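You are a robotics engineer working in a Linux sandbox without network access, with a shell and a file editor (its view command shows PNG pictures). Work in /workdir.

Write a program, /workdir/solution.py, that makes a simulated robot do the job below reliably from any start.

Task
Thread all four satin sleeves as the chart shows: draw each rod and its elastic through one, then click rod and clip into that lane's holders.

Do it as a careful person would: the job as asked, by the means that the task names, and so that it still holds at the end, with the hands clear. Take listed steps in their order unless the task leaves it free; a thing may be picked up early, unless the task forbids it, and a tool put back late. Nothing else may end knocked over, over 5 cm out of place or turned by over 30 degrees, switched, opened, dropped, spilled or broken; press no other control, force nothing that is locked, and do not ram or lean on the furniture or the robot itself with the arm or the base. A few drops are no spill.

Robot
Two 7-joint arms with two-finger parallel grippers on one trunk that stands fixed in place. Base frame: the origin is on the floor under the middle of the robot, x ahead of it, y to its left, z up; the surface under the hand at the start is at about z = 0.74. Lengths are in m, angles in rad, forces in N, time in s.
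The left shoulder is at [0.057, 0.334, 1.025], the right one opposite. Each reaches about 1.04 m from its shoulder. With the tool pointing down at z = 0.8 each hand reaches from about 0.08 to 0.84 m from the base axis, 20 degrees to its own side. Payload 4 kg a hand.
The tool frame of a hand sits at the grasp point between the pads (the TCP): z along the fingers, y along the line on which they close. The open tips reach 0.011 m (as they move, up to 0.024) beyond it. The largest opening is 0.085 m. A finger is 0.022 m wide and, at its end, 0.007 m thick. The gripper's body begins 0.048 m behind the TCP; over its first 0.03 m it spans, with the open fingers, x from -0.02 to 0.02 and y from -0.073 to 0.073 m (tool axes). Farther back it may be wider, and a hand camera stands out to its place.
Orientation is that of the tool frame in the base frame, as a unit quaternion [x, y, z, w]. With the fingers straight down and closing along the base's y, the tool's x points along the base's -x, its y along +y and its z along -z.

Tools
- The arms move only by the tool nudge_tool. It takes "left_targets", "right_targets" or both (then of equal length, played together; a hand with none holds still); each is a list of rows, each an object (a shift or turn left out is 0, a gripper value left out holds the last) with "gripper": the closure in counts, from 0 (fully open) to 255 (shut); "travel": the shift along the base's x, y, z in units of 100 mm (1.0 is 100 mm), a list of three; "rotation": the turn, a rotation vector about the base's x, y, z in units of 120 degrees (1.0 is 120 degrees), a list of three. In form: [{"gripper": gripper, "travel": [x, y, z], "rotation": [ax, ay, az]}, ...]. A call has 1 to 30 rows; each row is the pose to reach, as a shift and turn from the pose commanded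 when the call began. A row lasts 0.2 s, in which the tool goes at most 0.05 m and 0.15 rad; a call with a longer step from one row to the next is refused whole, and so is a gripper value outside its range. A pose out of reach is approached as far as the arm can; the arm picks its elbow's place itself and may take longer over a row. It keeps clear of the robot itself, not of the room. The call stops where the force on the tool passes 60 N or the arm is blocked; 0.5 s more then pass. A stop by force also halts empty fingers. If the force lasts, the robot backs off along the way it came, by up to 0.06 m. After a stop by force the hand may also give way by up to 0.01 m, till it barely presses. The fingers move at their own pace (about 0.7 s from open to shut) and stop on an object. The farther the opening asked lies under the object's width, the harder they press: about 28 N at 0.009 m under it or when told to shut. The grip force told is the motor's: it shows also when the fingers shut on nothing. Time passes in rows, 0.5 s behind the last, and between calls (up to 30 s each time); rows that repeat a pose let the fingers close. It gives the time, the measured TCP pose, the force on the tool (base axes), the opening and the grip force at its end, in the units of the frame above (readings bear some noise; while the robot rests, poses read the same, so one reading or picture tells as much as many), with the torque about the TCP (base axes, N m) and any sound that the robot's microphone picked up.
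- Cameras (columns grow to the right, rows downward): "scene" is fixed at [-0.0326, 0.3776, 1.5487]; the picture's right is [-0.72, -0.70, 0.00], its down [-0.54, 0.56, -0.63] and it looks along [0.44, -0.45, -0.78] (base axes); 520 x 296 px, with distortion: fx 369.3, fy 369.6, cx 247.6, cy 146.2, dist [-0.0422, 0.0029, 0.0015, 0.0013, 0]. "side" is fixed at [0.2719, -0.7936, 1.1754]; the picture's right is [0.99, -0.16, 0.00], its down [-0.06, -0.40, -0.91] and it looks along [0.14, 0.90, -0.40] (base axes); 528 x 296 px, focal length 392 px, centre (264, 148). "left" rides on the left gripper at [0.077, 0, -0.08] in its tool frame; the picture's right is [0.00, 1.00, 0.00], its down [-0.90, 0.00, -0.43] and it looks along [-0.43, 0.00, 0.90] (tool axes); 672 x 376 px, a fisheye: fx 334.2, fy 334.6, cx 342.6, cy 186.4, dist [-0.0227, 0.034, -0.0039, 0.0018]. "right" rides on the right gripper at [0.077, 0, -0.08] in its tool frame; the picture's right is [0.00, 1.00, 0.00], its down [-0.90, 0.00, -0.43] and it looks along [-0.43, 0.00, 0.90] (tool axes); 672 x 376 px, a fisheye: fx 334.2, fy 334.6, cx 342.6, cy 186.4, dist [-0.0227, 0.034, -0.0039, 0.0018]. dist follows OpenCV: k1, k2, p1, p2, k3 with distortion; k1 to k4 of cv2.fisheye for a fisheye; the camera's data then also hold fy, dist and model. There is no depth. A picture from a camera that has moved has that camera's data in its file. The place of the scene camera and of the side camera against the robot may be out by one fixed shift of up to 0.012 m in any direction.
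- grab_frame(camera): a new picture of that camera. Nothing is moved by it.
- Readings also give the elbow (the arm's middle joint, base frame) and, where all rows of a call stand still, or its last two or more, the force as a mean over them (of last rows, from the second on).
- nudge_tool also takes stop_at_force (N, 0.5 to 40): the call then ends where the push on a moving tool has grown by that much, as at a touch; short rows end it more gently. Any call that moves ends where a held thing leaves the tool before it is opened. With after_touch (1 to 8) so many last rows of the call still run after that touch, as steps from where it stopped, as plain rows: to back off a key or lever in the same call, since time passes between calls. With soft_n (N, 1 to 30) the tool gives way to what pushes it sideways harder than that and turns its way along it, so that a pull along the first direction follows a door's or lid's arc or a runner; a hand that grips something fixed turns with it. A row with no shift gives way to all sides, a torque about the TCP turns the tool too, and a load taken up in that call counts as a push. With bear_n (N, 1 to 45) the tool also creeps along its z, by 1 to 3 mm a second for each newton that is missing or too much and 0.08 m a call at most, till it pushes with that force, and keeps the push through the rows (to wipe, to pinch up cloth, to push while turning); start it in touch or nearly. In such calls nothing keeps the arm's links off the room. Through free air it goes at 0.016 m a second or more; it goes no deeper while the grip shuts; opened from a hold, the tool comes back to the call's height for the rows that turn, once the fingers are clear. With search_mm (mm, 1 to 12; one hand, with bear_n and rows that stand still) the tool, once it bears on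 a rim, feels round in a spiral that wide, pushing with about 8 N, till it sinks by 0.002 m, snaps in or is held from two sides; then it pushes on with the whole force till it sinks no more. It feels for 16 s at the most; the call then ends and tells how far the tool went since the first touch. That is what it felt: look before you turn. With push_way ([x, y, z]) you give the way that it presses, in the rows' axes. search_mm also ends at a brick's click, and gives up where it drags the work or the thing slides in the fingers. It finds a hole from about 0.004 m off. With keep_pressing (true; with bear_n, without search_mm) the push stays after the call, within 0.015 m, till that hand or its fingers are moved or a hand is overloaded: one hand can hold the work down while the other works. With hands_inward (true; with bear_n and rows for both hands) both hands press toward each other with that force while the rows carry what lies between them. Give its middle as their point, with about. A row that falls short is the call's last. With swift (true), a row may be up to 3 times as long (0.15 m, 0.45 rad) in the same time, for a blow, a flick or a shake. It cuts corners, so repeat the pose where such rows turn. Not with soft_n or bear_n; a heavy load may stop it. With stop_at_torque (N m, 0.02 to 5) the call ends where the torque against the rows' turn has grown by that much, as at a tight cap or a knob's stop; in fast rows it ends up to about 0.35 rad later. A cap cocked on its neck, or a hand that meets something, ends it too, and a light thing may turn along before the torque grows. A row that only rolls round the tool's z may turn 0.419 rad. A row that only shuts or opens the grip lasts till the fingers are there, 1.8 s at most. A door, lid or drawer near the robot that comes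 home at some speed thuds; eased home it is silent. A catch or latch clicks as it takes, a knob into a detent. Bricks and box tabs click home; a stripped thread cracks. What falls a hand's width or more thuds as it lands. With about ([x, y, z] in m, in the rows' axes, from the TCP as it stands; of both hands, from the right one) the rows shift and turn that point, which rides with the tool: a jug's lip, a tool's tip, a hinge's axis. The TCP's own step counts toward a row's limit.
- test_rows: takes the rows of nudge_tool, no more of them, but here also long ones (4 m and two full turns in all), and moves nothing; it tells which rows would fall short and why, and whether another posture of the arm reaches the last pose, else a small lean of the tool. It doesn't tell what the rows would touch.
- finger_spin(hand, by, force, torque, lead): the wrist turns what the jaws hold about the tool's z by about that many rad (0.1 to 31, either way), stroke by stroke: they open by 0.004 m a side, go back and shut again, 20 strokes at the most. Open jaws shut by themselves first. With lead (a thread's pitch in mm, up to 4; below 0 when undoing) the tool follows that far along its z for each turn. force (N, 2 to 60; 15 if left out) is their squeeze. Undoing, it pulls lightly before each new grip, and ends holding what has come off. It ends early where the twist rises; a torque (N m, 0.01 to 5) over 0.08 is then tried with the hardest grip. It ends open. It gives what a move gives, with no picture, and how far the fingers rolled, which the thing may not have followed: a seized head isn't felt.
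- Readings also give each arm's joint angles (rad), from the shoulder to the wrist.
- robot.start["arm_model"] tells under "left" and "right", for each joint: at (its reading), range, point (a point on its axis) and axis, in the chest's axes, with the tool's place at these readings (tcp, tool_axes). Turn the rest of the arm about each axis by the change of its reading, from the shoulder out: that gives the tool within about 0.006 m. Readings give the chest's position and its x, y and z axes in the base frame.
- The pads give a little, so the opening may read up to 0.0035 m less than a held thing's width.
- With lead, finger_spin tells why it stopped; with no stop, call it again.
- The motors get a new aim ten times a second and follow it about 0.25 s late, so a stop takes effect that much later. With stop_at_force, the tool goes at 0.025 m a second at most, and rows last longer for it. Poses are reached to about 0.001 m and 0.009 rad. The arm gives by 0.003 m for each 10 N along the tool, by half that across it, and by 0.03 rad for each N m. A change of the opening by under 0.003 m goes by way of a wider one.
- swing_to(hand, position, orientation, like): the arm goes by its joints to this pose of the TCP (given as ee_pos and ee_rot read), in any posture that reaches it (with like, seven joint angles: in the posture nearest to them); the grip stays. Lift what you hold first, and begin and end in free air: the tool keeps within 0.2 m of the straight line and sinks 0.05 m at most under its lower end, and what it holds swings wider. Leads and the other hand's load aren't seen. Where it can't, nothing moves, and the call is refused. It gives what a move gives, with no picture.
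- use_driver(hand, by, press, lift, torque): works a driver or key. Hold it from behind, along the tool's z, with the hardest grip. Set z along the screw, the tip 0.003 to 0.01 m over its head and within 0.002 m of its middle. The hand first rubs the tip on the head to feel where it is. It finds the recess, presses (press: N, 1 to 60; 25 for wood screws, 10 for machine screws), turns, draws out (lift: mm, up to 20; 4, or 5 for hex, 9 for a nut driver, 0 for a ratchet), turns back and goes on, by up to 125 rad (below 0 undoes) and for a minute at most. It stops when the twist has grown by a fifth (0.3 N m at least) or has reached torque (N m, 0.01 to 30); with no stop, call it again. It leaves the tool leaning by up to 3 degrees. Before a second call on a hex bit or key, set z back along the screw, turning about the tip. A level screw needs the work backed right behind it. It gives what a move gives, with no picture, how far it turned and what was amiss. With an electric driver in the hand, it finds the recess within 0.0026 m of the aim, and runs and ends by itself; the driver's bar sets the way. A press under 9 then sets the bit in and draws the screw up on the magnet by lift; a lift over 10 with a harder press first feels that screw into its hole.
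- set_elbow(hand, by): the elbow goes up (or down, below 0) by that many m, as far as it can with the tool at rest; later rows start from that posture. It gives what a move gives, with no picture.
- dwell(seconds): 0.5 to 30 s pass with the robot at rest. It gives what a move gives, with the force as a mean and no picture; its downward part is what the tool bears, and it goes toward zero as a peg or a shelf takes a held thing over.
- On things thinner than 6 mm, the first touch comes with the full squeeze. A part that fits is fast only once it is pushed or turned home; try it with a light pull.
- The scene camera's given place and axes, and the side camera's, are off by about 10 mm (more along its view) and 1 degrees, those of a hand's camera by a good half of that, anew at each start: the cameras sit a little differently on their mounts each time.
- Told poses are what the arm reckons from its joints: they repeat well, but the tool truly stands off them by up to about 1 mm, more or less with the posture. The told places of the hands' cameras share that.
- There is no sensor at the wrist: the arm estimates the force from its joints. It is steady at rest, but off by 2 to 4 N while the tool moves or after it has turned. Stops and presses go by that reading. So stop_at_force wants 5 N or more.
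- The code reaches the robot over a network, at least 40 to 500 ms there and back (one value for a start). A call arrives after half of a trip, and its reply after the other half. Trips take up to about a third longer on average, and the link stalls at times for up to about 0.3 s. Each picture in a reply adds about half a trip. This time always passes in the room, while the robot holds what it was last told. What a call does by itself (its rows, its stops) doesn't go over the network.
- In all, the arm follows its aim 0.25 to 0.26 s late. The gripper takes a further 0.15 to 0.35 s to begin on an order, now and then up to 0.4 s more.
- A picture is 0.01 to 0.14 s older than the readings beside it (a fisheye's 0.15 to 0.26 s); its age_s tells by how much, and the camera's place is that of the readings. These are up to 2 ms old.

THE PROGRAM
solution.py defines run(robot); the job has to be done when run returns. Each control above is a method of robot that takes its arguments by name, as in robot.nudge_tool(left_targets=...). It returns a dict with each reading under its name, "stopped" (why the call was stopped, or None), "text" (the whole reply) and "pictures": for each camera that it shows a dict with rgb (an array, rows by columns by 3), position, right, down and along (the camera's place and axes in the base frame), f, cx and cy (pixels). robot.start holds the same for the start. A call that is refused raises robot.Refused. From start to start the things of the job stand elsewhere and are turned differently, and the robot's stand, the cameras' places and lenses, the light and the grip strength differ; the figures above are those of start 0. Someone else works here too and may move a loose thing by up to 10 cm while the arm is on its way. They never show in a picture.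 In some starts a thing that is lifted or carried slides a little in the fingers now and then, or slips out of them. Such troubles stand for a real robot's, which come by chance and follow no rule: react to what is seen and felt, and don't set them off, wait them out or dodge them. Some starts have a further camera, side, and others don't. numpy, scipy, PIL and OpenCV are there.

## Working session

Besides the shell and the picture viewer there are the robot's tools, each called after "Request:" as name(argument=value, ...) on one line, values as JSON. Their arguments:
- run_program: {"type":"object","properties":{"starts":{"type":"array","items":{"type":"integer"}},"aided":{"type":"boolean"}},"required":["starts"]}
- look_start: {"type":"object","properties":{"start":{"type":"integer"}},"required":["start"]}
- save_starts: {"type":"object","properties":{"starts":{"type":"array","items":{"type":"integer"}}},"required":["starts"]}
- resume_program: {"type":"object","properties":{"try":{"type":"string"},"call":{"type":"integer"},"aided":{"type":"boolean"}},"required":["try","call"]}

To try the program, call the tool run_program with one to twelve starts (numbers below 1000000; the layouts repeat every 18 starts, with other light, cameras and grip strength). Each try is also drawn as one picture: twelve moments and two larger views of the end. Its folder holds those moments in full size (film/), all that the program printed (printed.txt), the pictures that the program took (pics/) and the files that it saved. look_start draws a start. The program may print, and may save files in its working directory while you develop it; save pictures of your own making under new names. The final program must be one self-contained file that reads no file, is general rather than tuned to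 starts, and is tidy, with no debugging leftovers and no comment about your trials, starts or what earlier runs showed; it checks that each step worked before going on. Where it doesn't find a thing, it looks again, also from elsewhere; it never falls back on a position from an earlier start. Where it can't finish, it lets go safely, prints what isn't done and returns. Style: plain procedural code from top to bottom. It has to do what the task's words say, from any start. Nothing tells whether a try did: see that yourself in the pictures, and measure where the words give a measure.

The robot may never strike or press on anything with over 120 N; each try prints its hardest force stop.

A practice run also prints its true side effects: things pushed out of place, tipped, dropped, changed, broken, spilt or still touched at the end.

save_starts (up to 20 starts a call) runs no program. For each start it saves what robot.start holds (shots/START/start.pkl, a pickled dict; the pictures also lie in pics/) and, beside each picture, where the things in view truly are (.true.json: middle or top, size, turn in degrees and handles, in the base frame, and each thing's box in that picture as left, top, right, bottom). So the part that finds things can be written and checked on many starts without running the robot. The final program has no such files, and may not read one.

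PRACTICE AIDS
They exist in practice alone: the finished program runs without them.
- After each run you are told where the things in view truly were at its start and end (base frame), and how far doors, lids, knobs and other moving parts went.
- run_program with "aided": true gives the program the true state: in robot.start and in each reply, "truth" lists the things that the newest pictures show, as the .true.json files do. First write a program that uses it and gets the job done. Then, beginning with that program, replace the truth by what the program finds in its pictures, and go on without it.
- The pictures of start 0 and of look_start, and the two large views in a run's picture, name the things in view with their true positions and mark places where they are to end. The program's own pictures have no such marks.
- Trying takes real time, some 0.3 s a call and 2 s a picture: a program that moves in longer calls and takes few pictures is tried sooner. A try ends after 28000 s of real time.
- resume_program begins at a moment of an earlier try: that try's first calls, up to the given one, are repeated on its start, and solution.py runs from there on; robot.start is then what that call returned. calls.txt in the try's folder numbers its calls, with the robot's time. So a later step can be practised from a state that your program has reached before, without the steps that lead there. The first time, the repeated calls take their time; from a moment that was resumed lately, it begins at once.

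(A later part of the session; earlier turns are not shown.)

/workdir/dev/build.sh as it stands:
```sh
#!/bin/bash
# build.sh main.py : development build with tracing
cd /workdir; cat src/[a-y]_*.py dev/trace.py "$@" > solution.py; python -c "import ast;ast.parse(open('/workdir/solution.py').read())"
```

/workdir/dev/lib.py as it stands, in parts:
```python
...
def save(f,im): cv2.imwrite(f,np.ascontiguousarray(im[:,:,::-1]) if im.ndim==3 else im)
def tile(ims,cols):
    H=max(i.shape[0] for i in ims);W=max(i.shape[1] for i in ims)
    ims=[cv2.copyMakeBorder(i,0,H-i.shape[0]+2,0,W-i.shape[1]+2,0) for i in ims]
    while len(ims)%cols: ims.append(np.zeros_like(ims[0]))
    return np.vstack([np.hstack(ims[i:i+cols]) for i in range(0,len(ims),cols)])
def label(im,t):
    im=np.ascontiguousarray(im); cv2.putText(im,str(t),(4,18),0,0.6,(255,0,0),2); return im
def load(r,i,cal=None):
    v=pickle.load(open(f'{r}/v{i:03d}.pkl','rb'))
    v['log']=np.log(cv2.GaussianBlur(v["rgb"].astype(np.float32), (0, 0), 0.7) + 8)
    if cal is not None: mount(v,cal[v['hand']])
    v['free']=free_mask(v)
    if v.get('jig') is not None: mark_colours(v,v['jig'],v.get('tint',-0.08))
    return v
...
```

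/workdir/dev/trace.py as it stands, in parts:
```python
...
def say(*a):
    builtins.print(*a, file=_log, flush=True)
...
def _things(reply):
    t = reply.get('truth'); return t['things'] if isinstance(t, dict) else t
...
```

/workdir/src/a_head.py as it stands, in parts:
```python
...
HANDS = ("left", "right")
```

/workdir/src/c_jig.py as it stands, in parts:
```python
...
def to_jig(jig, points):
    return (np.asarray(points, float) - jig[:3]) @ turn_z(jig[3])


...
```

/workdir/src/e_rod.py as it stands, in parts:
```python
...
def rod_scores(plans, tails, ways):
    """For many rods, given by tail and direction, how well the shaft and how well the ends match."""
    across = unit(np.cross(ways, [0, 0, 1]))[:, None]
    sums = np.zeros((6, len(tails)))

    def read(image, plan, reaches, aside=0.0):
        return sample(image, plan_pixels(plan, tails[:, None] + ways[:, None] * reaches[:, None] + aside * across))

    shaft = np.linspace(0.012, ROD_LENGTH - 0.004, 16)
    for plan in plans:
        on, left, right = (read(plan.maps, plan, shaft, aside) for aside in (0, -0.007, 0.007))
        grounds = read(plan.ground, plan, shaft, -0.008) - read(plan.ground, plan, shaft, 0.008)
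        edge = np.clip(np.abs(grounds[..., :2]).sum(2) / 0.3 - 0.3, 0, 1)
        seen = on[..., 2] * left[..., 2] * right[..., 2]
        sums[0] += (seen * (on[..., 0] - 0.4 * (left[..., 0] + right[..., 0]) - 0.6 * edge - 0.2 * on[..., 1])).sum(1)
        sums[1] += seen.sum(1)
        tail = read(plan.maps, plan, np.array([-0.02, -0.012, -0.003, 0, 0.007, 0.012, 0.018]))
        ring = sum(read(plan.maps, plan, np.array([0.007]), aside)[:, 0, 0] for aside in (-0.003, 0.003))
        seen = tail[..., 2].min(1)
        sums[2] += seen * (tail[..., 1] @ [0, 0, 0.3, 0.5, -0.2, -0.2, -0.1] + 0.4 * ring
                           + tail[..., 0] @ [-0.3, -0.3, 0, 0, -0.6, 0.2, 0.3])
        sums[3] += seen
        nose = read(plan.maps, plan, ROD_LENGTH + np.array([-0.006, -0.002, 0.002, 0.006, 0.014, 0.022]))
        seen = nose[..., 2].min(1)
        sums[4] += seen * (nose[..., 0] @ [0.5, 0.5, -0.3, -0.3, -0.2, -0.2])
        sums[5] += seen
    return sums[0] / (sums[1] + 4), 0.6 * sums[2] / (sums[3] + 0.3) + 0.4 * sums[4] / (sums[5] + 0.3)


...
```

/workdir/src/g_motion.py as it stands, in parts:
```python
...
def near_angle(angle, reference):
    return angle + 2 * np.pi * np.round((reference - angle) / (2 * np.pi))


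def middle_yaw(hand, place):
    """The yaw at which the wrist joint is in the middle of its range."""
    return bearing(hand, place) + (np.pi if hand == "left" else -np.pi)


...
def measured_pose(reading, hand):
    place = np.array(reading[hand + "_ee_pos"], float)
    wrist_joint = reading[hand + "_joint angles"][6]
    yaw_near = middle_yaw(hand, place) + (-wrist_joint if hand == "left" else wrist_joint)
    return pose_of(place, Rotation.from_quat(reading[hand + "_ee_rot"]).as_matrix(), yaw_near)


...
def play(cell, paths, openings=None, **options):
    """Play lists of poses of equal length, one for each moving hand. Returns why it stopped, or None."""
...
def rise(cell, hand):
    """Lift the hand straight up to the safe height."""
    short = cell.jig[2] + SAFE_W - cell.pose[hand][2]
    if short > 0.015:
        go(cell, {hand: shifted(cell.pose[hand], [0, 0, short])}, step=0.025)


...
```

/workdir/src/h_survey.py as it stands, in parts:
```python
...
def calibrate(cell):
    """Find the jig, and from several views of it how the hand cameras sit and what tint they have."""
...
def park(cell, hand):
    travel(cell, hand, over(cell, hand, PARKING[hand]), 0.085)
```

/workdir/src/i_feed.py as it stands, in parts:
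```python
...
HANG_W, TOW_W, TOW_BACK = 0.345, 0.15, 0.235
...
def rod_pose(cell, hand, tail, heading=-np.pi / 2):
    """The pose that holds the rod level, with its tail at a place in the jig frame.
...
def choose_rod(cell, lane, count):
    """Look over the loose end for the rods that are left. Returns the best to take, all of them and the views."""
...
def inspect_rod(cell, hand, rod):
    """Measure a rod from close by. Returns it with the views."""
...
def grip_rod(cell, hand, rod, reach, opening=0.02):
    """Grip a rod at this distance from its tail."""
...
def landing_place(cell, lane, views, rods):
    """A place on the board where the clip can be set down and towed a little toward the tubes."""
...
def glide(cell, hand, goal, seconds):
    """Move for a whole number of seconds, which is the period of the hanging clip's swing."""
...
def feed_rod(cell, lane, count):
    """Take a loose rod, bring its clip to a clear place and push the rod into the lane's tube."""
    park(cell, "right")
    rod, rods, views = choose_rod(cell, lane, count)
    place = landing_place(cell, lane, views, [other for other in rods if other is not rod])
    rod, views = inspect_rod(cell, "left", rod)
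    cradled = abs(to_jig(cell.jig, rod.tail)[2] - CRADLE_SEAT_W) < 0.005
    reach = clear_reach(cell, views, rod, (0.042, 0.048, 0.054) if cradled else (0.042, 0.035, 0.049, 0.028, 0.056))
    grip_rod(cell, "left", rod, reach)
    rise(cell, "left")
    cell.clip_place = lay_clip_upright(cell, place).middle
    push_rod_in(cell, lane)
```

```bash
cd /workdir; grep -v '^   \. [0-9]' runs/014_start0/log.txt | grep -v '\. view' | cut -c1-260 | head -40; grep -n -A14 '> grip_rod' runs/014_start0/log.txt | cut -c1-170 | sed -n 1,50p
```

```text
  = fit_jig [[423.2, -141.5, 752.0, 6.8], 0.9319]
  = fit_jig [[418.9, -145.0, 752.0, 0.2], 0.9341]
> feed_rod 3 4
  = fit_jig [[418.6, -144.7, 752.0, -0.5], 0.9202]
  = find_rods [rod [-51.8, 210.4, 15.5]>[-51.7, 60.4, 15.1] 0.67 0.74 err [-1.1, 1.8, 1.4] yaw 0.0, rod [24.7, 212.6, 15.1]>[24.8, 62.6, 15.1] 0.62 0.66 err [-0.6, 2.0, 0.1] yaw 0.0, rod [100.7, 211.4, 14.5]>[100.6, 61.4, 14.7] 0.62 0.63 err [-0.7, 2.7, 0.7] y
  = cord_on_rod False
  = cord_on_rod False
  = cord_on_rod False
  = cord_on_rod False
  = landing_place [0.09, 0.305]
  = inspect_rod [rod [100.7, 212.8, 13.7]>[100.8, 62.8, 13.7] 0.67 0.72 err [-0.6, 4.1, -0.2] yaw -0.0, []]
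  = clear_reach 0.042
> grip_rod 0.042
PRINT white lane: the fingers didn't close on the rod alone
> recover
> feed_rod 3 4
  = fit_jig [[418.9, -144.7, 752.1, 0.6], 0.9165]
  = find_rods [rod [-51.5, 211.3, 15.8]>[-52.0, 61.3, 15.0] 0.65 0.75 err [-0.9, 2.6, 1.4] yaw -0.2, rod [24.7, 212.7, 14.8]>[24.5, 62.7, 14.9] 0.61 0.66 err [-0.5, 2.0, 0.9] yaw -0.0, rod [100.3, 210.7, 14.9]>[100.2, 60.7, 14.9] 0.64 0.62 err [-0.9, 2.0, 1.0]
  = cord_on_rod False
  = cord_on_rod False
  = cord_on_rod False
  = cord_on_rod False
  = landing_place [0.09, 0.305]
  = inspect_rod [rod [100.2, 212.6, 14.1]>[99.9, 62.6, 14.0] 0.67 0.69 err [-1.1, 3.9, 0.1] yaw -0.1, []]
  = clear_reach 0.048
> grip_rod 0.048
> hang_and_land [0.09, 0.305] -1.5708
  = fit_clip clip [36.6, 225.5, 4.1] yaw -60 tilt 134 sc 0.61 0.39 err [-0.8, 0.2, 2.7] true -59.0 135
> hang_and_land [0.09, 0.305] 1.0552
  = fit_clip clip [93.7, 270.1, 44.1] yaw -74 tilt 123 sc 0.20 0.50 err [3.1, 5.5, 6.5] true -91.0 90
> hang_and_land [0.09, 0.305] 1.0552
  = fit_clip clip [70.8, 238.5, 3.6] yaw -135 tilt 135 sc 0.53 0.52 err [0.1, 0.3, 2.2] true -135.0 135
> hang_and_land [0.09, 0.305] -1.2987
  = fit_clip clip [97.3, 270.7, 21.0] yaw -91 tilt 90 sc 0.61 0.41 err [-1.1, 1.9, 0.6] true -91.0 90
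> hang_and_land [0.09, 0.305] -2.8517
  = fit_clip clip [88.8, 241.4, 0.3] yaw -90 tilt 1 sc 0.61 0.80 err [-0.5, 0.9, 1.2] true -90.0 0
> push_rod_in 3
> take_clip 3
  = fit_clip clip [88.6, 241.5, 0.5] yaw -90 tilt 0 sc 0.63 0.96 err [-0.7, 1.3, 1.2] true -90.0 0
  = refit_clip clip [89.0, 241.6, 0.2] yaw -90 tilt 1 sc 0.74 0.87 err [-0.4, 1.2, 1.2] true -90.0 0
46:> grip_rod 0.042
47-   . 45.8 l [100.8, 170.9, 99.0] [90.0, 0.0, 0.0] F [1.3, -1.3, 5.2] w 0.0199  
48-   . 47.0 l [100.7, 171.0, 63.6] [90.0, 0.0, 0.0] F [3.1, -3.9, 4.0] w 0.0199  
49-   . view 14 left
50-   . 50.1 l [100.9, 171.1, 29.2] [90.0, 0.0, 0.0] F [-0.6, -0.2, 2.4] w 0.0199  
51-   . 51.8 l [101.8, 171.0, 28.9] [90.0, 0.0, 0.0] F [1.6, -2.0, 0.6] w 0.016  
52-PRINT white lane: the fingers didn't close on the rod alone
53-> recover
54-   . 53.4 l [100.4, 171.4, 29.4] [90.0, 0.0, 0.0] F [0.5, 0.7, -0.2] w 0.0195  
55-   . 54.9 l [100.4, 171.3, 110.6] [90.0, 0.0, 0.0] F [-1.5, -0.5, -0.4] w 0.0195  
56-   . 56.3 r [0.4, -290.1, 150.2] [-90.0, 0.0, 0.0] F [-0.4, 2.4, 2.8] w 0.0853  
57-> feed_rod 3 4
58-   . 57.5 r [-0.5, -289.5, 150.4] [-90.0, 0.0, 0.0] F [-0.3, 2.1, 2.2] w 0.0853  
59-   . 59.0 l [69.4, 119.7, 190.2] [90.0, 0.0, 0.0] F [-0.9, -0.7, -1.1] w 0.0853  
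60-   . view 15 left
--
76:> grip_rod 0.048
77-   . 69.2 l [100.2, 164.9, 99.3] [90.0, 0.0, 0.0] F [-1.8, -0.9, 1.0] w 0.0195  
78-   . 70.4 l [100.3, 165.2, 63.9] [90.0, 0.0, 0.0] F [-0.6, -1.4, -0.2] w 0.0195  
79-   . view 19 left
80-   . 73.5 l [100.3, 164.6, 29.5] [90.0, 0.0, 0.0] F [1.0, -0.6, 0.9] w 0.0195  
81-   . 75.3 l [100.6, 164.7, 29.8] [90.0, 0.0, 0.0] F [2.1, 1.1, 0.0] w 0.0048  
82-   . 76.9 l [100.3, 165.2, 110.1] [90.0, 0.0, 0.0] F [0.0, 0.7, -1.4] w 0.0048  
83-> hang_and_land [0.09, 0.305] -1.5708
84-   . 79.7 l [89.6, 257.0, 185.8] [90.0, -0.0, -0.0] F [2.0, -1.8, -0.5] w 0.0048  
85-   . 84.4 l [90.1, 257.1, 360.2] [90.0, -0.0, -0.0] F [0.0, -0.3, -0.1] w 0.0048  
86-   . 90.9 l [90.6, 257.4, 290.2] [90.0, -0.0, -0.0] F [0.0, -0.4, 0.2] w 0.0048  
87-   . 92.7 l [89.9, 173.7, 265.8] [90.0, -0.0, -0.0] F [1.5, 0.2, 0.4] w 0.0048  
88-   . 94.4 l [89.6, 99.6, 223.0] [90.0, -0.0, -0.0] F [1.7, 0.4, -1.4] w 0.0048  
89-   . 96.2 l [90.2, 48.7, 164.9] [90.0, -0.0, -0.0] F [0.9, -0.2, -1.7] w 0.0048  
90-   . 98.0 l [89.5, 22.4, 165.0] [90.0, -0.0, -0.0] F [-0.5, -0.1, -0.1] w 0.0048  
--
180:> grip_rod 0.134
181-   . 275.1 r [100.8, -53.9, 115.8] [-270.0, 0.0, 0.0] F [0.2, 2.9, 2.9] w 0.0199  
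182-   . 276.2 r [100.4, -54.2, 80.1] [-270.0, 0.0, 0.0] F [0.7, 3.2, 2.8] w 0.0199  
183-   . view 36 right
184-   . 279.4 r [100.9, -54.1, 45.5] [-270.0, 0.0, 0.0] F [-0.8, -0.9, 0.3] w 0.0199  
185-   . 281.4 r [101.0, -53.9, 45.6] [-270.0, 0.0, 0.0] F [-0.4, -1.5, -0.5] w 0.0053  
186-> draw_through 3
187-   . 282.3 r [101.1, -56.7, 50.5] [-270.0, 0.0, 0.0] F [-0.4, -0.1, -0.8] w 0.0053  
188-   . 285.9 l [138.3, 188.6, 74.5] [89.0, -0.0, -9.0] F [-2.0, 0.7, -1.1] w 0.0 stopped in row 12 (left hand): the held thing left the tool; the commanded pose is now 
189-   . 285.9 r [101.0, -182.9, 49.6] [-270.0, 0.0, -0.0] F [0.2, -0.1, -1.0] w 0.0048 stopped in row 12 (left hand): the held thing left the tool; the commanded pose is
190-PRINT white lane: stopped in row 12 (left hand): the held thing left the tool; the commanded pose is now the measured one
191-> recover
192-   . 287.7 l [138.2, 188.7, 74.5] [89.0, -0.0, -9.0] F [-2.1, 1.1, -0.7] w 0.0199  
193-   . 288.8 l [138.4, 188.8, 110.1] [89.0, -0.0, -9.0] F [-1.6, 0.1, -0.9] w 0.0199  
194-> take_clip 3
```

```bash
cd /workdir; sed -n '160,179p;194,215p' runs/014_start0/log.txt | cut -c1-200; cat > dev/show.py <<'E'
import sys; sys.path.insert(0,'/workdir/dev')
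from lib import *
r=glob.glob(f'/workdir/runs/{sys.argv[1]}*')[0] if '/' not in sys.argv[1] else sys.argv[1]
ids=[int(x) for x in sys.argv[2:]]
ims=[label(load(r,i)['rgb'].copy(),i) for i in ids]
save('/workdir/v/m.png',tile(ims,2 if len(ims)<5 else 3))
E
python dev/show.py 014 33 37 38 39
```

```text
   . 251.2 l [48.0, 265.1, 109.5] [90.0, 0.0, 0.0] F [1.5, 1.0, 1.8] w 0.0848  
   . view 30 left
   . 253.0 l [128.0, 265.0, 109.6] [90.0, 0.0, 0.0] F [1.0, -0.8, 1.5] w 0.0848  
   . view 31 left
  = fit_clip clip [88.6, 241.5, 0.5] yaw -90 tilt 0 sc 0.63 0.96 err [-0.7, 1.3, 1.2] true -90.0 0
   . 256.1 l [77.9, 274.5, 99.1] [90.0, 0.0, -9.0] F [1.5, 0.3, 2.5] w 0.03  
   . view 32 left
  = refit_clip clip [89.0, 241.6, 0.2] yaw -90 tilt 1 sc 0.74 0.87 err [-0.4, 1.2, 1.2] true -90.0 0
   . 259.6 l [85.6, 275.0, 48.6] [90.0, 0.0, -9.0] F [-0.4, 1.0, 0.1] w 0.03  
   . 261.4 l [85.9, 275.0, 49.3] [90.0, 0.0, -9.0] F [0.4, 1.4, -0.3] w 0.0124  
   . 262.9 l [86.1, 275.0, 75.0] [90.0, 0.0, -9.0] F [-0.5, 2.5, -0.4] w 0.0124  
   . view 33 left
  = refit_clip clip [87.0, 241.1, 26.0] yaw -89 tilt 0 sc 0.81 0.72 err [-0.5, 1.8, 0.7] true -89.0 1
> take_nose 3
   . 265.7 r [141.1, -123.8, 109.6] [-90.0, 0.0, 0.0] F [-0.7, 1.9, 4.2] w 0.0853  
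   . view 34 right
   . 267.6 r [55.6, -124.7, 109.9] [-90.0, 0.0, 0.0] F [-0.7, 2.7, 1.6] w 0.0853  
   . view 35 right
  = fit_jig [[419.0, -145.5, 752.1, -0.2], 0.9138]
  = find_nose rod [101.0, 80.0, 30.0]>[101.0, -70.0, 30.0] 1.46 0.00 err [0.0, 0.5, 0.1] yaw -0.0
> take_clip 3
   . 290.3 l [98.5, 165.1, 110.2] [90.0, 0.0, 0.0] F [0.0, 0.0, 0.3] w 0.0853  
   . view 37 left
   . 292.0 l [150.0, 165.8, 109.8] [90.0, 0.0, -6.0] F [-2.3, 0.5, -2.6] w 0.0853  
   . view 38 left
  = fit_clip clip [167.0, 151.7, 7.0] yaw 179 tilt 169 sc 0.29 -0.16 err [68.3, -67.9, -23.0] true -104.0 135
   . 295.0 l [98.9, 165.7, 200.1] [90.0, 0.0, 0.0] F [-0.9, 1.1, -1.3] w 0.0853  
   . view 39 left
   . 296.7 l [150.1, 165.4, 199.3] [90.0, 0.0, 0.0] F [-0.3, 1.8, -1.0] w 0.0853  
   . view 40 left
  = fit_clip clip [177.4, 156.8, -2.4] yaw -26 tilt 124 sc 0.28 -0.17 err [52.8, -43.9, -34.7] true -104.0 135
PRINT white lane: the clip isn't to be seen
> recover
   . 299.5 l [150.1, 165.6, 199.8] [90.0, 0.0, 0.0] F [1.5, 0.7, -0.8] w 0.0853  
> take_clip 3
   . 301.0 l [98.6, 165.6, 110.4] [90.0, 0.0, 0.0] F [-1.6, 2.0, 0.4] w 0.0853  
   . view 41 left
   . 302.7 l [150.1, 165.2, 109.7] [90.0, 0.0, -6.0] F [-1.7, 0.8, -1.2] w 0.0853  
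   . view 42 left
  = fit_clip clip [167.2, 152.1, 6.6] yaw 178 tilt 168 sc 0.31 -0.16 err [68.3, -68.6, -23.4] true -104.0 135
   . 305.7 l [98.2, 165.3, 200.0] [90.0, 0.0, 0.0] F [-0.8, 1.3, -0.1] w 0.0853  
   . view 43 left
```

View /workdir/v/m.png

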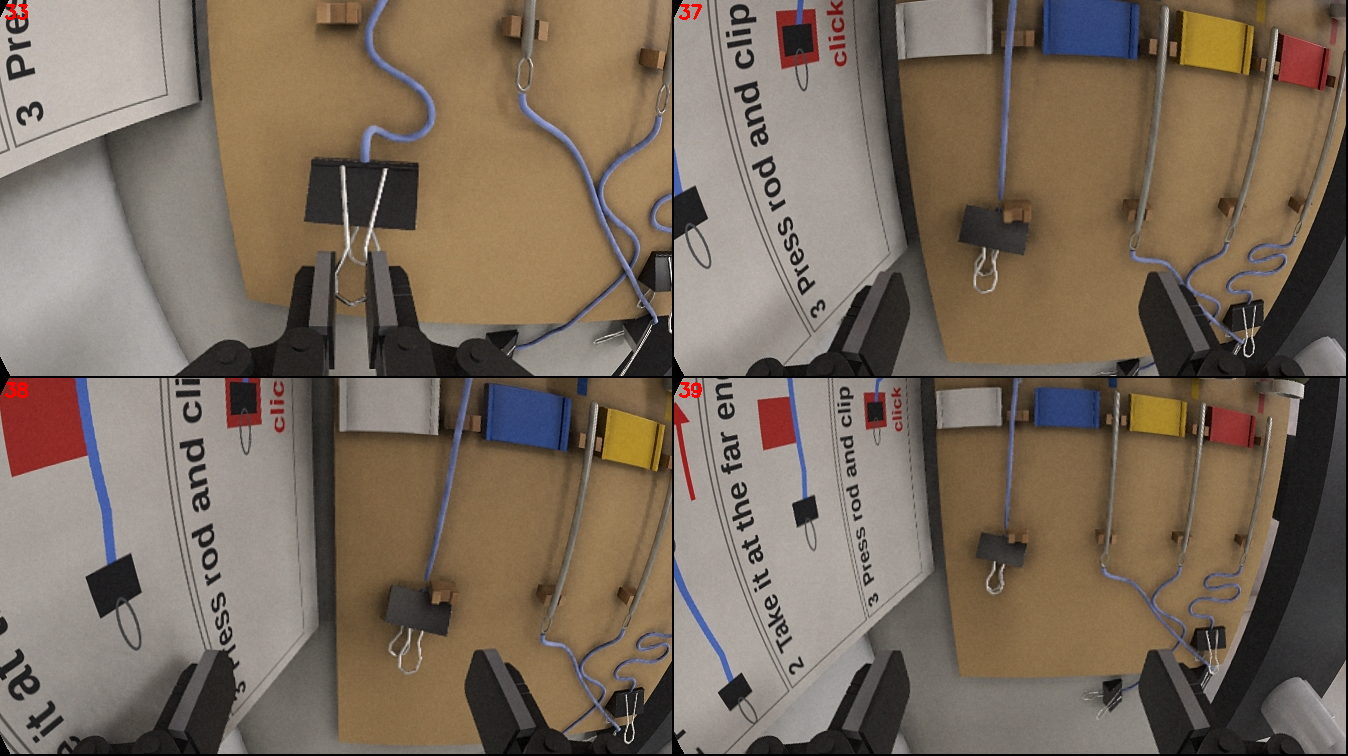

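```bash
cd /workdir; python - <<'E'
s=open('src/e_rod.py').read()
s=s.replace("tail = read(plan.maps, plan, np.array([-0.02, -0.012, -0.003, 0, 0.007, 0.012, 0.018]))","tail = read(plan.maps, plan, np.array([-0.02, -0.012, -0.005, -0.002, 0.005, 0.01, 0.016]))")
s=s.replace("np.array([0.007]), aside)","np.array([0.005]), aside)")
open('src/e_rod.py','w').write(s)
s=open('src/i_feed.py').read()
s=s.replace("(0.042, 0.048, 0.054) if cradled else (0.042, 0.035, 0.049, 0.028, 0.056)","(0.045, 0.05, 0.055) if cradled else (0.045, 0.037, 0.052, 0.028, 0.057)")
open('src/i_feed.py','w').write(s)
E
cat > dev/x_twist.py <<'E'

def run(robot):
    cell = SimpleNamespace(robot=robot, reading=robot.start, jig=None, jig_lost=False, sounds="", failed_grips=[], stage='loose',
                           pose={hand: measured_pose(robot.start, hand) for hand in HANDS},
                           errors={hand: np.zeros(6) for hand in HANDS}, tint={hand: 0.0 for hand in HANDS},
                           grip={hand: None for hand in HANDS})
    calibrate(cell); park(cell, 'right')
    rod, rods, views = choose_rod(cell, 3, 4)
    rod, views = inspect_rod(cell, "left", rod)
    grip_rod(cell, "left", rod, 0.046); rise(cell, "left")
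    def watch(tag, n):
        out = []
        for i in range(n):
            r = robot.grab_frame(camera='scene'); T = [t for t in _things(r) if t['name'] == 'stop clip']
            t = max(T, key=lambda t: t['centre'][2]); p = to_jig(cell.jig, t['centre']) * 1000
            out.append('%s:(%d,%d,%d) %d/%d' % (r.get('time_s', ''), p[0], p[1], p[2], t['yaw'], t['tilt']))
            time.sleep(0.25)
        say('W', tag, ' '.join(out))
    u, v = 0.05, 0.3
    glide(cell, "left", rod_pose(cell, "left", (u, v, 0.17)), 2)
    glide(cell, "left", rod_pose(cell, "left", (u, v, HANG_W)), 4); watch('hang', 14)
    for h in (0, 90, 0, -60):
        glide(cell, "left", rod_pose(cell, "left", (u, v, HANG_W), np.radians(h)), 3); watch('head %d' % h, 8)
E
dev/build.sh dev/x_twist.py
```

```text
(no output)
```

Request:
run_program(starts=[0,7], aided=true)

```text
start 0: the program ran to its end; ended at 105 s after 88 calls; force stops 0; side effects: cord rod is still touched; picture: runs/015_start0/film.png
truly, at the start (base frame, m): elastic cord middle [0.305, 0.106, 0.755]; stop clip middle [0.298, 0.175, 0.771], turned -90.0 degrees; jig rod middle [0.292, -0.011, 0.766], turned -90.0 degrees; elastic cord middle [0.361, 0.16, 0.753]; stop clip middle [0.412, 0.257, 0.759], turned -169.0 degrees; jig rod middle [0.368, -0.011, 0.766], turned -90.0 degrees; elastic cord middle [0.361, 0.141, 0.757]; stop clip middle [0.295, 0.238, 0.765], turned -129.0 degrees; jig rod middle [0.444, -0.009, 0.767], turned -90.0 degrees; elastic cord middle [0.581, 0.102, 0.754]; stop clip middle [0.605, 0.121, 0.766], turned -1.0 degrees; jig rod middle [0.52, -0.011, 0.766], turned -90.0 degrees; threading jig middle [0.419, -0.146, 0.773], turned -90.0 degrees; threading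 chart middle [0.647, -0.13, 0.886], turned -90.0 degrees
truly, at the end (base frame, m): elastic cord middle [0.305, 0.106, 0.755]; stop clip middle [0.298, 0.175, 0.771], turned -90.0 degrees; jig rod middle [0.292, -0.011, 0.766], turned -90.0 degrees; elastic cord middle [0.361, 0.16, 0.753]; stop clip middle [0.412, 0.257, 0.759], turned -169.0 degrees; jig rod middle [0.368, -0.011, 0.766], turned -90.0 degrees; elastic cord middle [0.361, 0.141, 0.757]; stop clip middle [0.295, 0.238, 0.765], turned -130.0 degrees; jig rod middle [0.444, -0.009, 0.766], turned -90.0 degrees; elastic cord middle [0.467, 0.159, 0.981]; stop clip middle [0.457, 0.163, 0.831], turned 146.0 degrees; jig rod middle [0.507, 0.088, 1.097], turned -60.0 degrees; threading jig middle [0.419, -0.146, 0.773], turned -90.0 degrees; threading chart middle [0.647, -0.13, 0.886], turned -90.0 degrees

start 7: the program ran to its end; ended at 128 s after 88 calls; force stops 0; side effects: cord rod is still touched; picture: runs/015_start7/film.png
truly, at the start (base frame, m): elastic cord middle [0.252, 0.124, 0.754]; stop clip middle [0.241, 0.245, 0.759], turned -101.0 degrees; jig rod middle [0.247, -0.024, 0.766], turned -91.0 degrees; elastic cord middle [0.359, 0.132, 0.753]; stop clip middle [0.404, 0.207, 0.77], turned 101.0 degrees; jig rod middle [0.323, -0.025, 0.766], turned -91.0 degrees; elastic cord middle [0.458, 0.076, 0.755]; stop clip middle [0.572, 0.099, 0.764], turned -150.0 degrees; jig rod middle [0.399, -0.026, 0.766], turned -91.0 degrees; elastic cord middle [0.521, 0.144, 0.752]; stop clip middle [0.51, 0.205, 0.77], turned 38.0 degrees; jig rod middle [0.475, -0.027, 0.766], turned -91.0 degrees; threading chart middle [0.597, -0.18, 0.886], turned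 -90.0 degrees; threading jig middle [0.373, -0.161, 0.773], turned -91.0 degrees
truly, at the end (base frame, m): elastic cord middle [0.252, 0.124, 0.754]; stop clip middle [0.241, 0.245, 0.759], turned -101.0 degrees; jig rod middle [0.247, -0.024, 0.766], turned -91.0 degrees; elastic cord middle [0.359, 0.132, 0.753]; stop clip middle [0.404, 0.206, 0.77], turned 101.0 degrees; jig rod middle [0.323, -0.025, 0.766], turned -91.0 degrees; elastic cord middle [0.458, 0.076, 0.755]; stop clip middle [0.572, 0.099, 0.764], turned -150.0 degrees; jig rod middle [0.399, -0.026, 0.766], turned -91.0 degrees; elastic cord middle [0.425, 0.145, 0.982]; stop clip middle [0.424, 0.155, 0.832], turned 83.0 degrees; jig rod middle [0.465, 0.074, 1.098], turned -61.0 degrees; threading jig middle [0.373, -0.161, 0.773], turned -91.0 degrees; threading chart middle [0.597, -0.18, 0.886], turned -90.0 degrees
```

```bash
cd /workdir; grep -h '^W\|inspect_rod' runs/015_*/log.txt
```

```text
  = inspect_rod [rod [100.5, 211.9, 13.8]>[100.6, 61.9, 14.6] 0.69 0.70 err [-1.0, 3.1, 0.2] yaw 0.1, []]
W hang :(16,306,80) 93/98 :(66,314,79) 135/104 :(23,308,79) 107/99 :(48,311,78) 122/102 :(45,312,78) 113/102 :(40,309,78) 113/101 :(52,313,78) 124/102 :(32,308,79) 103/101 :(57,314,79) 126/102 :(33,309,79) 110/100 :(49,310,78) 124/102 :(42,310,78) 119/101 :(42,312,78) 117/101 :(45,309,78) 118/102
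W head 0 :(37,294,78) -164/101 :(39,293,78) -154/102 :(36,293,79) -150/100 :(40,293,79) -154/101 :(38,293,78) -153/102 :(38,293,79) -154/101 :(38,293,79) -154/100 :(37,293,79) -155/100
W head 90 :(53,288,79) -79/101 :(54,287,79) -66/101 :(55,288,79) -61/101 :(55,288,79) -61/101 :(55,288,78) -62/102 :(55,288,79) -64/101 :(55,287,79) -64/102 :(55,288,78) -64/102
W head 0 :(40,294,78) -143/102 :(37,292,78) -153/102 :(37,294,78) -157/101 :(38,294,78) -155/102 :(38,293,78) -153/102 :(37,293,78) -155/101 :(37,293,78) -155/101 :(37,293,78) -155/101
W head -60 :(38,306,78) 149/101 :(38,306,78) 146/102 :(38,307,78) 146/102 :(38,307,78) 146/101 :(38,307,78) 146/101 :(38,307,78) 147/102 :(38,307,78) 145/101 :(38,307,78) 146/101
  = inspect_rod [rod [100.3, 210.3, 13.0]>[100.4, 60.3, 13.0] 0.67 0.58 err [0.7, 0.8, -0.8] yaw 0.2, []]
W hang :(48,332,80) 38/100 :(37,309,79) 43/104 :(46,295,79) 53/105 :(63,302,79) 62/103 :(70,326,80) 64/99 :(45,327,79) 45/101 :(37,304,79) 47/105 :(53,300,79) 56/104 :(68,310,79) 64/102 :(69,325,80) 64/99 :(47,323,79) 48/101 :(35,311,79) 45/104 :(49,304,79) 53/104 :(71,316,79) 67/100
W head 0 :(46,301,79) 137/104 :(50,304,79) 156/105 :(46,306,79) 154/104 :(30,302,79) 158/101 :(31,303,79) 151/101 :(31,304,79) 143/101 :(35,303,79) 145/103 :(36,303,79) 144/103
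W head 90 :(43,285,79) -136/101 :(46,285,78) -126/102 :(46,284,78) -123/104 :(45,283,78) -125/102 :(45,284,79) -127/101 :(45,284,78) -127/102 :(45,284,79) -127/101 :(45,284,78) -127/102
W head 0 :(37,304,78) 147/102 :(36,304,79) 140/101 :(35,304,79) 141/101 :(34,304,79) 143/101 :(35,303,78) 145/103 :(35,304,79) 143/101 :(35,304,79) 141/101 :(35,304,79) 142/102
W head -60 :(47,314,78) 82/103 :(47,315,79) 81/101 :(46,315,79) 83/103 :(46,315,79) 83/102 :(46,314,78) 84/103 :(46,315,78) 83/103 :(46,315,79) 82/102 :(46,314,79) 83/102
```

```bash
cd /workdir; cat > dev/x_land.py <<'E'

def run(robot):
    cell = SimpleNamespace(robot=robot, reading=robot.start, jig=None, jig_lost=False, sounds="", failed_grips=[], stage='loose',
                           pose={hand: measured_pose(robot.start, hand) for hand in HANDS},
                           errors={hand: np.zeros(6) for hand in HANDS}, tint={hand: 0.0 for hand in HANDS},
                           grip={hand: None for hand in HANDS})
    calibrate(cell); park(cell, 'right')
    rod, rods, views = choose_rod(cell, 3, 4)
    u, v = landing_place(cell, 3, views, [o for o in rods if o is not rod]); u = min(u, 0.06)
    rod, views = inspect_rod(cell, "left", rod)
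    grip_rod(cell, "left", rod, 0.046); rise(cell, "left")
    last = [None]
    def state():
        r = robot.grab_frame(camera='scene'); T = [t for t in _things(r) if t['name'] == 'stop clip']
        t = max(T, key=lambda t: t['centre'][2]) if last[0] is None else min(T, key=lambda t: np.linalg.norm(to_jig(cell.jig, t['centre'])[:2] - [u, v - 0.02]))
        p = to_jig(cell.jig, t['centre']) * 1000; last[0] = t
        return t, '(%d,%d,%d) %d/%d' % (p[0], p[1], p[2], t['yaw'], t['tilt'])
    heading = -np.pi / 2
    def P(back, w): return rod_pose(cell, 'left', (u, v - back, w), heading)
    def arc(a0, a1, n, R=0.24, w0=0.049): return [P(R * np.sin(a), w0 + R * np.cos(a)) for a in np.radians(np.linspace(a0, a1, n + 1)[1:])]
    def line(b, w, n): return list(np.linspace(cell.pose['left'], P(b, w), n + 1)[1:])
    glide(cell, "left", P(0, 0.17), 2)
    for k in range(10):
        last[0] = None
        glide(cell, "left", P(0, 0.31), 3); robot.dwell(seconds=3)
        y = np.angle(np.mean([np.exp(1j * np.radians(state()[0]['yaw'])) for i in range(3)]))
        heading += near_angle(np.pi / 2 - y, 0)
        pose = P(0, 0.31)
        if abs(pose[3] - middle_yaw('left', pose)) > 2.75: say('W out of range'); return
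        glide(cell, "left", pose, 3); robot.dwell(seconds=2); a = state()[1]
        glide(cell, "left", P(0, 0.289), 1); b = state()[1]
        m = k % 5
        if m == 0: play(cell, {'left': arc(0, 65, 10, 0.237)}); c = state()[1]; play(cell, {'left': line(0.255, 0.135, 1)})
        if m == 1: play(cell, {'left': arc(0, 45, 8, 0.237)}); c = state()[1]; play(cell, {'left': line(0.24, 0.14, 3)})
        if m == 2: c = ''; play(cell, {'left': arc(0, 25, 3) + list(np.linspace(P(0.1, 0.266), P(0.2, 0.15), 5)[1:])})
        if m == 3: c = ''; play(cell, {'left': arc(0, 25, 1) + [P(0.17, 0.17)]}, swift=True)
        if m == 4: play(cell, {'left': arc(0, 80, 12, 0.235)}); c = state()[1]; play(cell, {'left': line(0.275, 0.08, 1)})
        d = state()[1]
        glide(cell, 'left', P(0.08, 0.14), 1)
        say('W', m, 'head %.0f' % np.degrees(heading), a, '|', b, '|', c, '|', d, '|', state()[1])
E
dev/build.sh dev/x_land.py
```

```text
(no output)
```

Request:
run_program(starts=[0,7,9], aided=true)

```text
start 0: the program ran to its end; ended at 305 s after 189 calls; force stops 0; side effects: cord rod is still touched; picture: runs/016_start0/film.png
truly, at the start (base frame, m): elastic cord middle [0.305, 0.106, 0.755]; stop clip middle [0.298, 0.175, 0.771], turned -90.0 degrees; jig rod middle [0.292, -0.011, 0.766], turned -90.0 degrees; elastic cord middle [0.361, 0.16, 0.753]; stop clip middle [0.412, 0.257, 0.759], turned -169.0 degrees; jig rod middle [0.368, -0.011, 0.766], turned -90.0 degrees; elastic cord middle [0.361, 0.141, 0.757]; stop clip middle [0.295, 0.238, 0.765], turned -129.0 degrees; jig rod middle [0.444, -0.009, 0.767], turned -90.0 degrees; elastic cord middle [0.581, 0.102, 0.754]; stop clip middle [0.605, 0.121, 0.766], turned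 -1.0 degrees; jig rod middle [0.52, -0.011, 0.766], turned -90.0 degrees; threading jig middle [0.419, -0.146, 0.773], turned -90.0 degrees; threading chart middle [0.647, -0.13, 0.886], turned -90.0 degrees
truly, at the end (base frame, m): elastic cord middle [0.305, 0.106, 0.755]; stop clip middle [0.298, 0.175, 0.771], turned -90.0 degrees; jig rod middle [0.292, -0.011, 0.766], turned -90.0 degrees; elastic cord middle [0.361, 0.161, 0.753]; stop clip middle [0.412, 0.257, 0.759], turned -169.0 degrees; jig rod middle [0.368, -0.011, 0.766], turned -90.0 degrees; elastic cord middle [0.36, 0.142, 0.758]; stop clip middle [0.295, 0.238, 0.765], turned -129.0 degrees; jig rod middle [0.444, -0.009, 0.766], turned -90.0 degrees; elastic cord middle [0.479, 0.078, 0.801]; stop clip middle [0.485, 0.128, 0.771], turned -78.0 degrees; jig rod middle [0.41, 0.047, 0.893], turned -154.0 degrees; threading jig middle [0.419, -0.146, 0.773], turned -90.0 degrees; threading chart middle [0.647, -0.13, 0.886], turned -90.0 degrees

start 7: the program ran to its end; ended at 344 s after 189 calls; force stops 0; side effects: cord rod is still touched; picture: runs/016_start7/film.png
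truly, at the start (base frame, m): elastic cord middle [0.252, 0.124, 0.754]; stop clip middle [0.241, 0.245, 0.759], turned -101.0 degrees; jig rod middle [0.247, -0.024, 0.766], turned -91.0 degrees; elastic cord middle [0.359, 0.132, 0.753]; stop clip middle [0.404, 0.207, 0.77], turned 101.0 degrees; jig rod middle [0.323, -0.025, 0.766], turned -91.0 degrees; elastic cord middle [0.458, 0.076, 0.755]; stop clip middle [0.572, 0.099, 0.764], turned -150.0 degrees; jig rod middle [0.399, -0.026, 0.766], turned -91.0 degrees; elastic cord middle [0.521, 0.144, 0.752]; stop clip middle [0.51, 0.205, 0.77], turned 38.0 degrees; jig rod middle [0.475, -0.027, 0.766], turned -91.0 degrees; threading chart middle [0.597, -0.18, 0.886], turned -90.0 degrees; threading jig middle [0.373, -0.161, 0.773], turned -91.0 degrees
truly, at the end (base frame, m): elastic cord middle [0.252, 0.124, 0.754]; stop clip middle [0.241, 0.245, 0.759], turned -101.0 degrees; jig rod middle [0.247, -0.024, 0.766], turned -91.0 degrees; elastic cord middle [0.359, 0.132, 0.753]; stop clip middle [0.404, 0.207, 0.77], turned 101.0 degrees; jig rod middle [0.323, -0.025, 0.766], turned -91.0 degrees; elastic cord middle [0.458, 0.071, 0.755]; stop clip middle [0.572, 0.099, 0.764], turned -150.0 degrees; jig rod middle [0.399, -0.026, 0.766], turned -91.0 degrees; elastic cord middle [0.428, 0.047, 0.801]; stop clip middle [0.435, 0.093, 0.775], turned -78.0 degrees; jig rod middle [0.481, -0.01, 0.894], turned -53.0 degrees; threading jig middle [0.373, -0.161, 0.773], turned -91.0 degrees; threading chart middle [0.597, -0.18, 0.886], turned -90.0 degrees

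start 9: the program ran to its end; ended at 265 s after 188 calls; force stops 0; side effects: cord rod is still touched; picture: runs/016_start9/film.png
truly, at the start (base frame, m): elastic cord middle [0.265, 0.122, 0.755]; stop clip middle [0.258, 0.19, 0.771], turned -90.0 degrees; jig rod middle [0.252, 0.005, 0.766], turned -90.0 degrees; elastic cord middle [0.328, 0.157, 0.754]; stop clip middle [0.316, 0.279, 0.759], turned -93.0 degrees; jig rod middle [0.328, 0.005, 0.766], turned -90.0 degrees; elastic cord middle [0.438, 0.133, 0.755]; stop clip middle [0.512, 0.21, 0.771], turned -118.0 degrees; jig rod middle [0.404, 0.005, 0.766], turned -90.0 degrees; elastic cord middle [0.452, 0.167, 0.754]; stop clip middle [0.431, 0.267, 0.759], turned -158.0 degrees; jig rod middle [0.48, 0.005, 0.766], turned -90.0 degrees; threading chart middle [0.597, -0.13, 0.886], turned -90.0 degrees; threading jig middle [0.379, -0.13, 0.773], turned -90.0 degrees
truly, at the end (base frame, m): elastic cord middle [0.265, 0.122, 0.755]; stop clip middle [0.258, 0.19, 0.771], turned -90.0 degrees; jig rod middle [0.252, 0.005, 0.766], turned -90.0 degrees; elastic cord middle [0.327, 0.157, 0.754]; stop clip middle [0.316, 0.279, 0.759], turned -93.0 degrees; jig rod middle [0.328, 0.005, 0.766], turned -90.0 degrees; elastic cord middle [0.44, 0.136, 0.755]; stop clip middle [0.512, 0.21, 0.771], turned -118.0 degrees; jig rod middle [0.404, 0.005, 0.766], turned -90.0 degrees; elastic cord middle [0.379, 0.069, 0.801]; stop clip middle [0.384, 0.121, 0.771], turned -99.0 degrees; jig rod middle [0.38, 0.005, 0.891], turned -96.0 degrees; threading jig middle [0.379, -0.13, 0.773], turned -90.0 degrees; threading chart middle [0.597, -0.13, 0.886], turned -90.0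 degrees
```

```bash
cd /workdir; grep -h '^W\|landing' runs/016_*/log.txt
```

```text
  = landing_place [0.09, 0.305]
W 0 head -109 (85,324,45) 118/102 | (59,329,23) 103/100 | (100,217,5) -151/135 | (100,217,5) -151/135 | (100,217,5) -151/135
W 1 head -86 (57,320,44) 87/101 | (57,324,23) 88/100 | (56,317,20) 99/99 | (63,270,18) -80/0 | (63,270,18) -80/0
W 2 head -108 (59,322,44) 90/101 | (60,316,23) 91/103 |  | (64,244,18) -91/0 | (64,244,18) -91/0
W 3 head -141 (59,335,45) 69/97 | (58,326,23) 73/100 |  | (62,283,18) -87/0 | (62,283,18) -87/0
W 4 head -151 (64,318,44) 91/101 | (64,312,22) 91/102 | (67,277,18) -81/0 | (67,277,18) -81/0 | (67,277,18) -81/0
W 0 head -153 (63,315,44) 90/101 | (63,315,23) 90/101 | (63,312,23) 96/91 | (67,263,18) -84/0 | (67,263,18) -84/0
W 1 head -148 (61,321,44) 88/101 | (62,316,24) 88/102 | (61,314,21) 94/98 | (64,267,18) -85/0 | (64,267,18) -85/0
W 2 head -149 (63,320,44) 90/101 | (63,318,23) 90/101 |  | (65,243,18) -89/0 | (65,243,18) -89/0
W 3 head -152 (64,301,43) 90/104 | (63,316,23) 90/101 |  | (63,305,17) 94/108 | (63,305,17) 94/108
W 4 head -154 (63,315,44) 91/102 | (62,319,23) 89/101 | (66,272,19) -78/1 | (66,272,18) -78/0 | (66,272,18) -78/0
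  = landing_place [0.09, 0.29]
W 0 head -47 (54,303,43) 85/103 | (53,304,23) 84/101 | (53,300,22) 94/94 | (61,251,21) -84/8 | (61,251,21) -84/8
W 1 head -43 (53,301,43) 91/103 | (53,302,22) 90/102 | (52,302,21) 99/96 | (59,252,22) -73/0 | (59,252,22) -73/0
W 2 head -45 (54,301,43) 91/102 | (54,299,22) 92/103 |  | (52,297,17) 98/108 | (52,297,17) 98/108
W 3 head -44 (53,303,43) 90/102 | (53,303,22) 90/102 |  | (49,310,17) 101/108 | (49,310,17) 101/108
W 4 head -46 (50,323,45) 83/98 | (53,287,22) 89/105 | (56,254,22) -71/0 | (56,254,22) -71/0 | (56,254,22) -71/0
W 0 head -47 (54,303,43) 92/102 | (54,303,23) 91/101 | (53,299,22) 99/95 | (61,250,22) -74/0 | (61,250,22) -75/0
W 1 head -45 (54,300,43) 92/103 | (53,303,22) 91/102 | (53,301,21) 96/97 | (59,252,22) -79/0 | (59,252,22) -79/0
W 2 head -47 (58,288,44) 94/105 | (52,310,23) 88/100 |  | (58,239,22) -92/1 | (58,239,22) -92/1
W 3 head -48 (51,288,44) 86/105 | (57,319,24) 92/97 |  | (60,275,20) -87/5 | (60,275,20) -87/5
W 4 head -52 (53,309,44) 87/99 | (55,301,22) 90/102 | (56,253,22) -78/0 | (57,253,22) -78/0 | (57,253,22) -78/0
  = landing_place [0.01, 0.29]
W 0 head -74 (16,324,47) 138/99 | (18,272,26) 97/107 | (1,206,26) -84/28 | (1,206,26) -84/28 | (1,206,26) -84/28
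W 1 head -106 (11,307,46) 100/101 | (11,307,25) 102/101 | (13,300,20) 90/102 | (12,255,19) -90/0 | (12,255,19) -90/0
W 2 head -94 (11,310,44) 93/100 | (11,306,23) 92/102 |  | (0,229,26) -83/25 | (0,229,26) -83/25
W 3 head -107 (15,298,43) 84/103 | (15,308,23) 83/101 |  | (15,308,18) 75/108 | (15,308,18) 75/108
W 4 head -93 (13,316,45) 93/99 | (12,309,23) 89/101 | (11,302,22) 82/98 | (5,253,19) -97/0 | (5,253,19) -97/0
W 0 head -95 (11,304,43) 88/102 | (11,298,22) 86/104 | (8,252,19) -97/0 | (8,252,19) -97/0 | (8,252,19) -97/0
W 1 head -92 (10,304,44) 88/102 | (11,301,23) 87/103 | (5,238,19) -86/0 | (5,238,19) -86/0 | (5,238,19) -86/0
W 2 head -95 (10,289,44) 85/105 | (19,306,23) 94/101 |  | (0,231,27) -79/27 | (0,231,27) -79/27
W 3 head -104 (13,307,44) 105/101 | (8,310,23) 100/100 |  | (15,310,18) 95/108 | (15,310,18) 95/108
W 4 head -97 (12,327,45) 89/97 | (13,312,23) 90/100 | (12,300,19) 83/104 | (6,252,19) -99/0 | (6,252,19) -99/0
```

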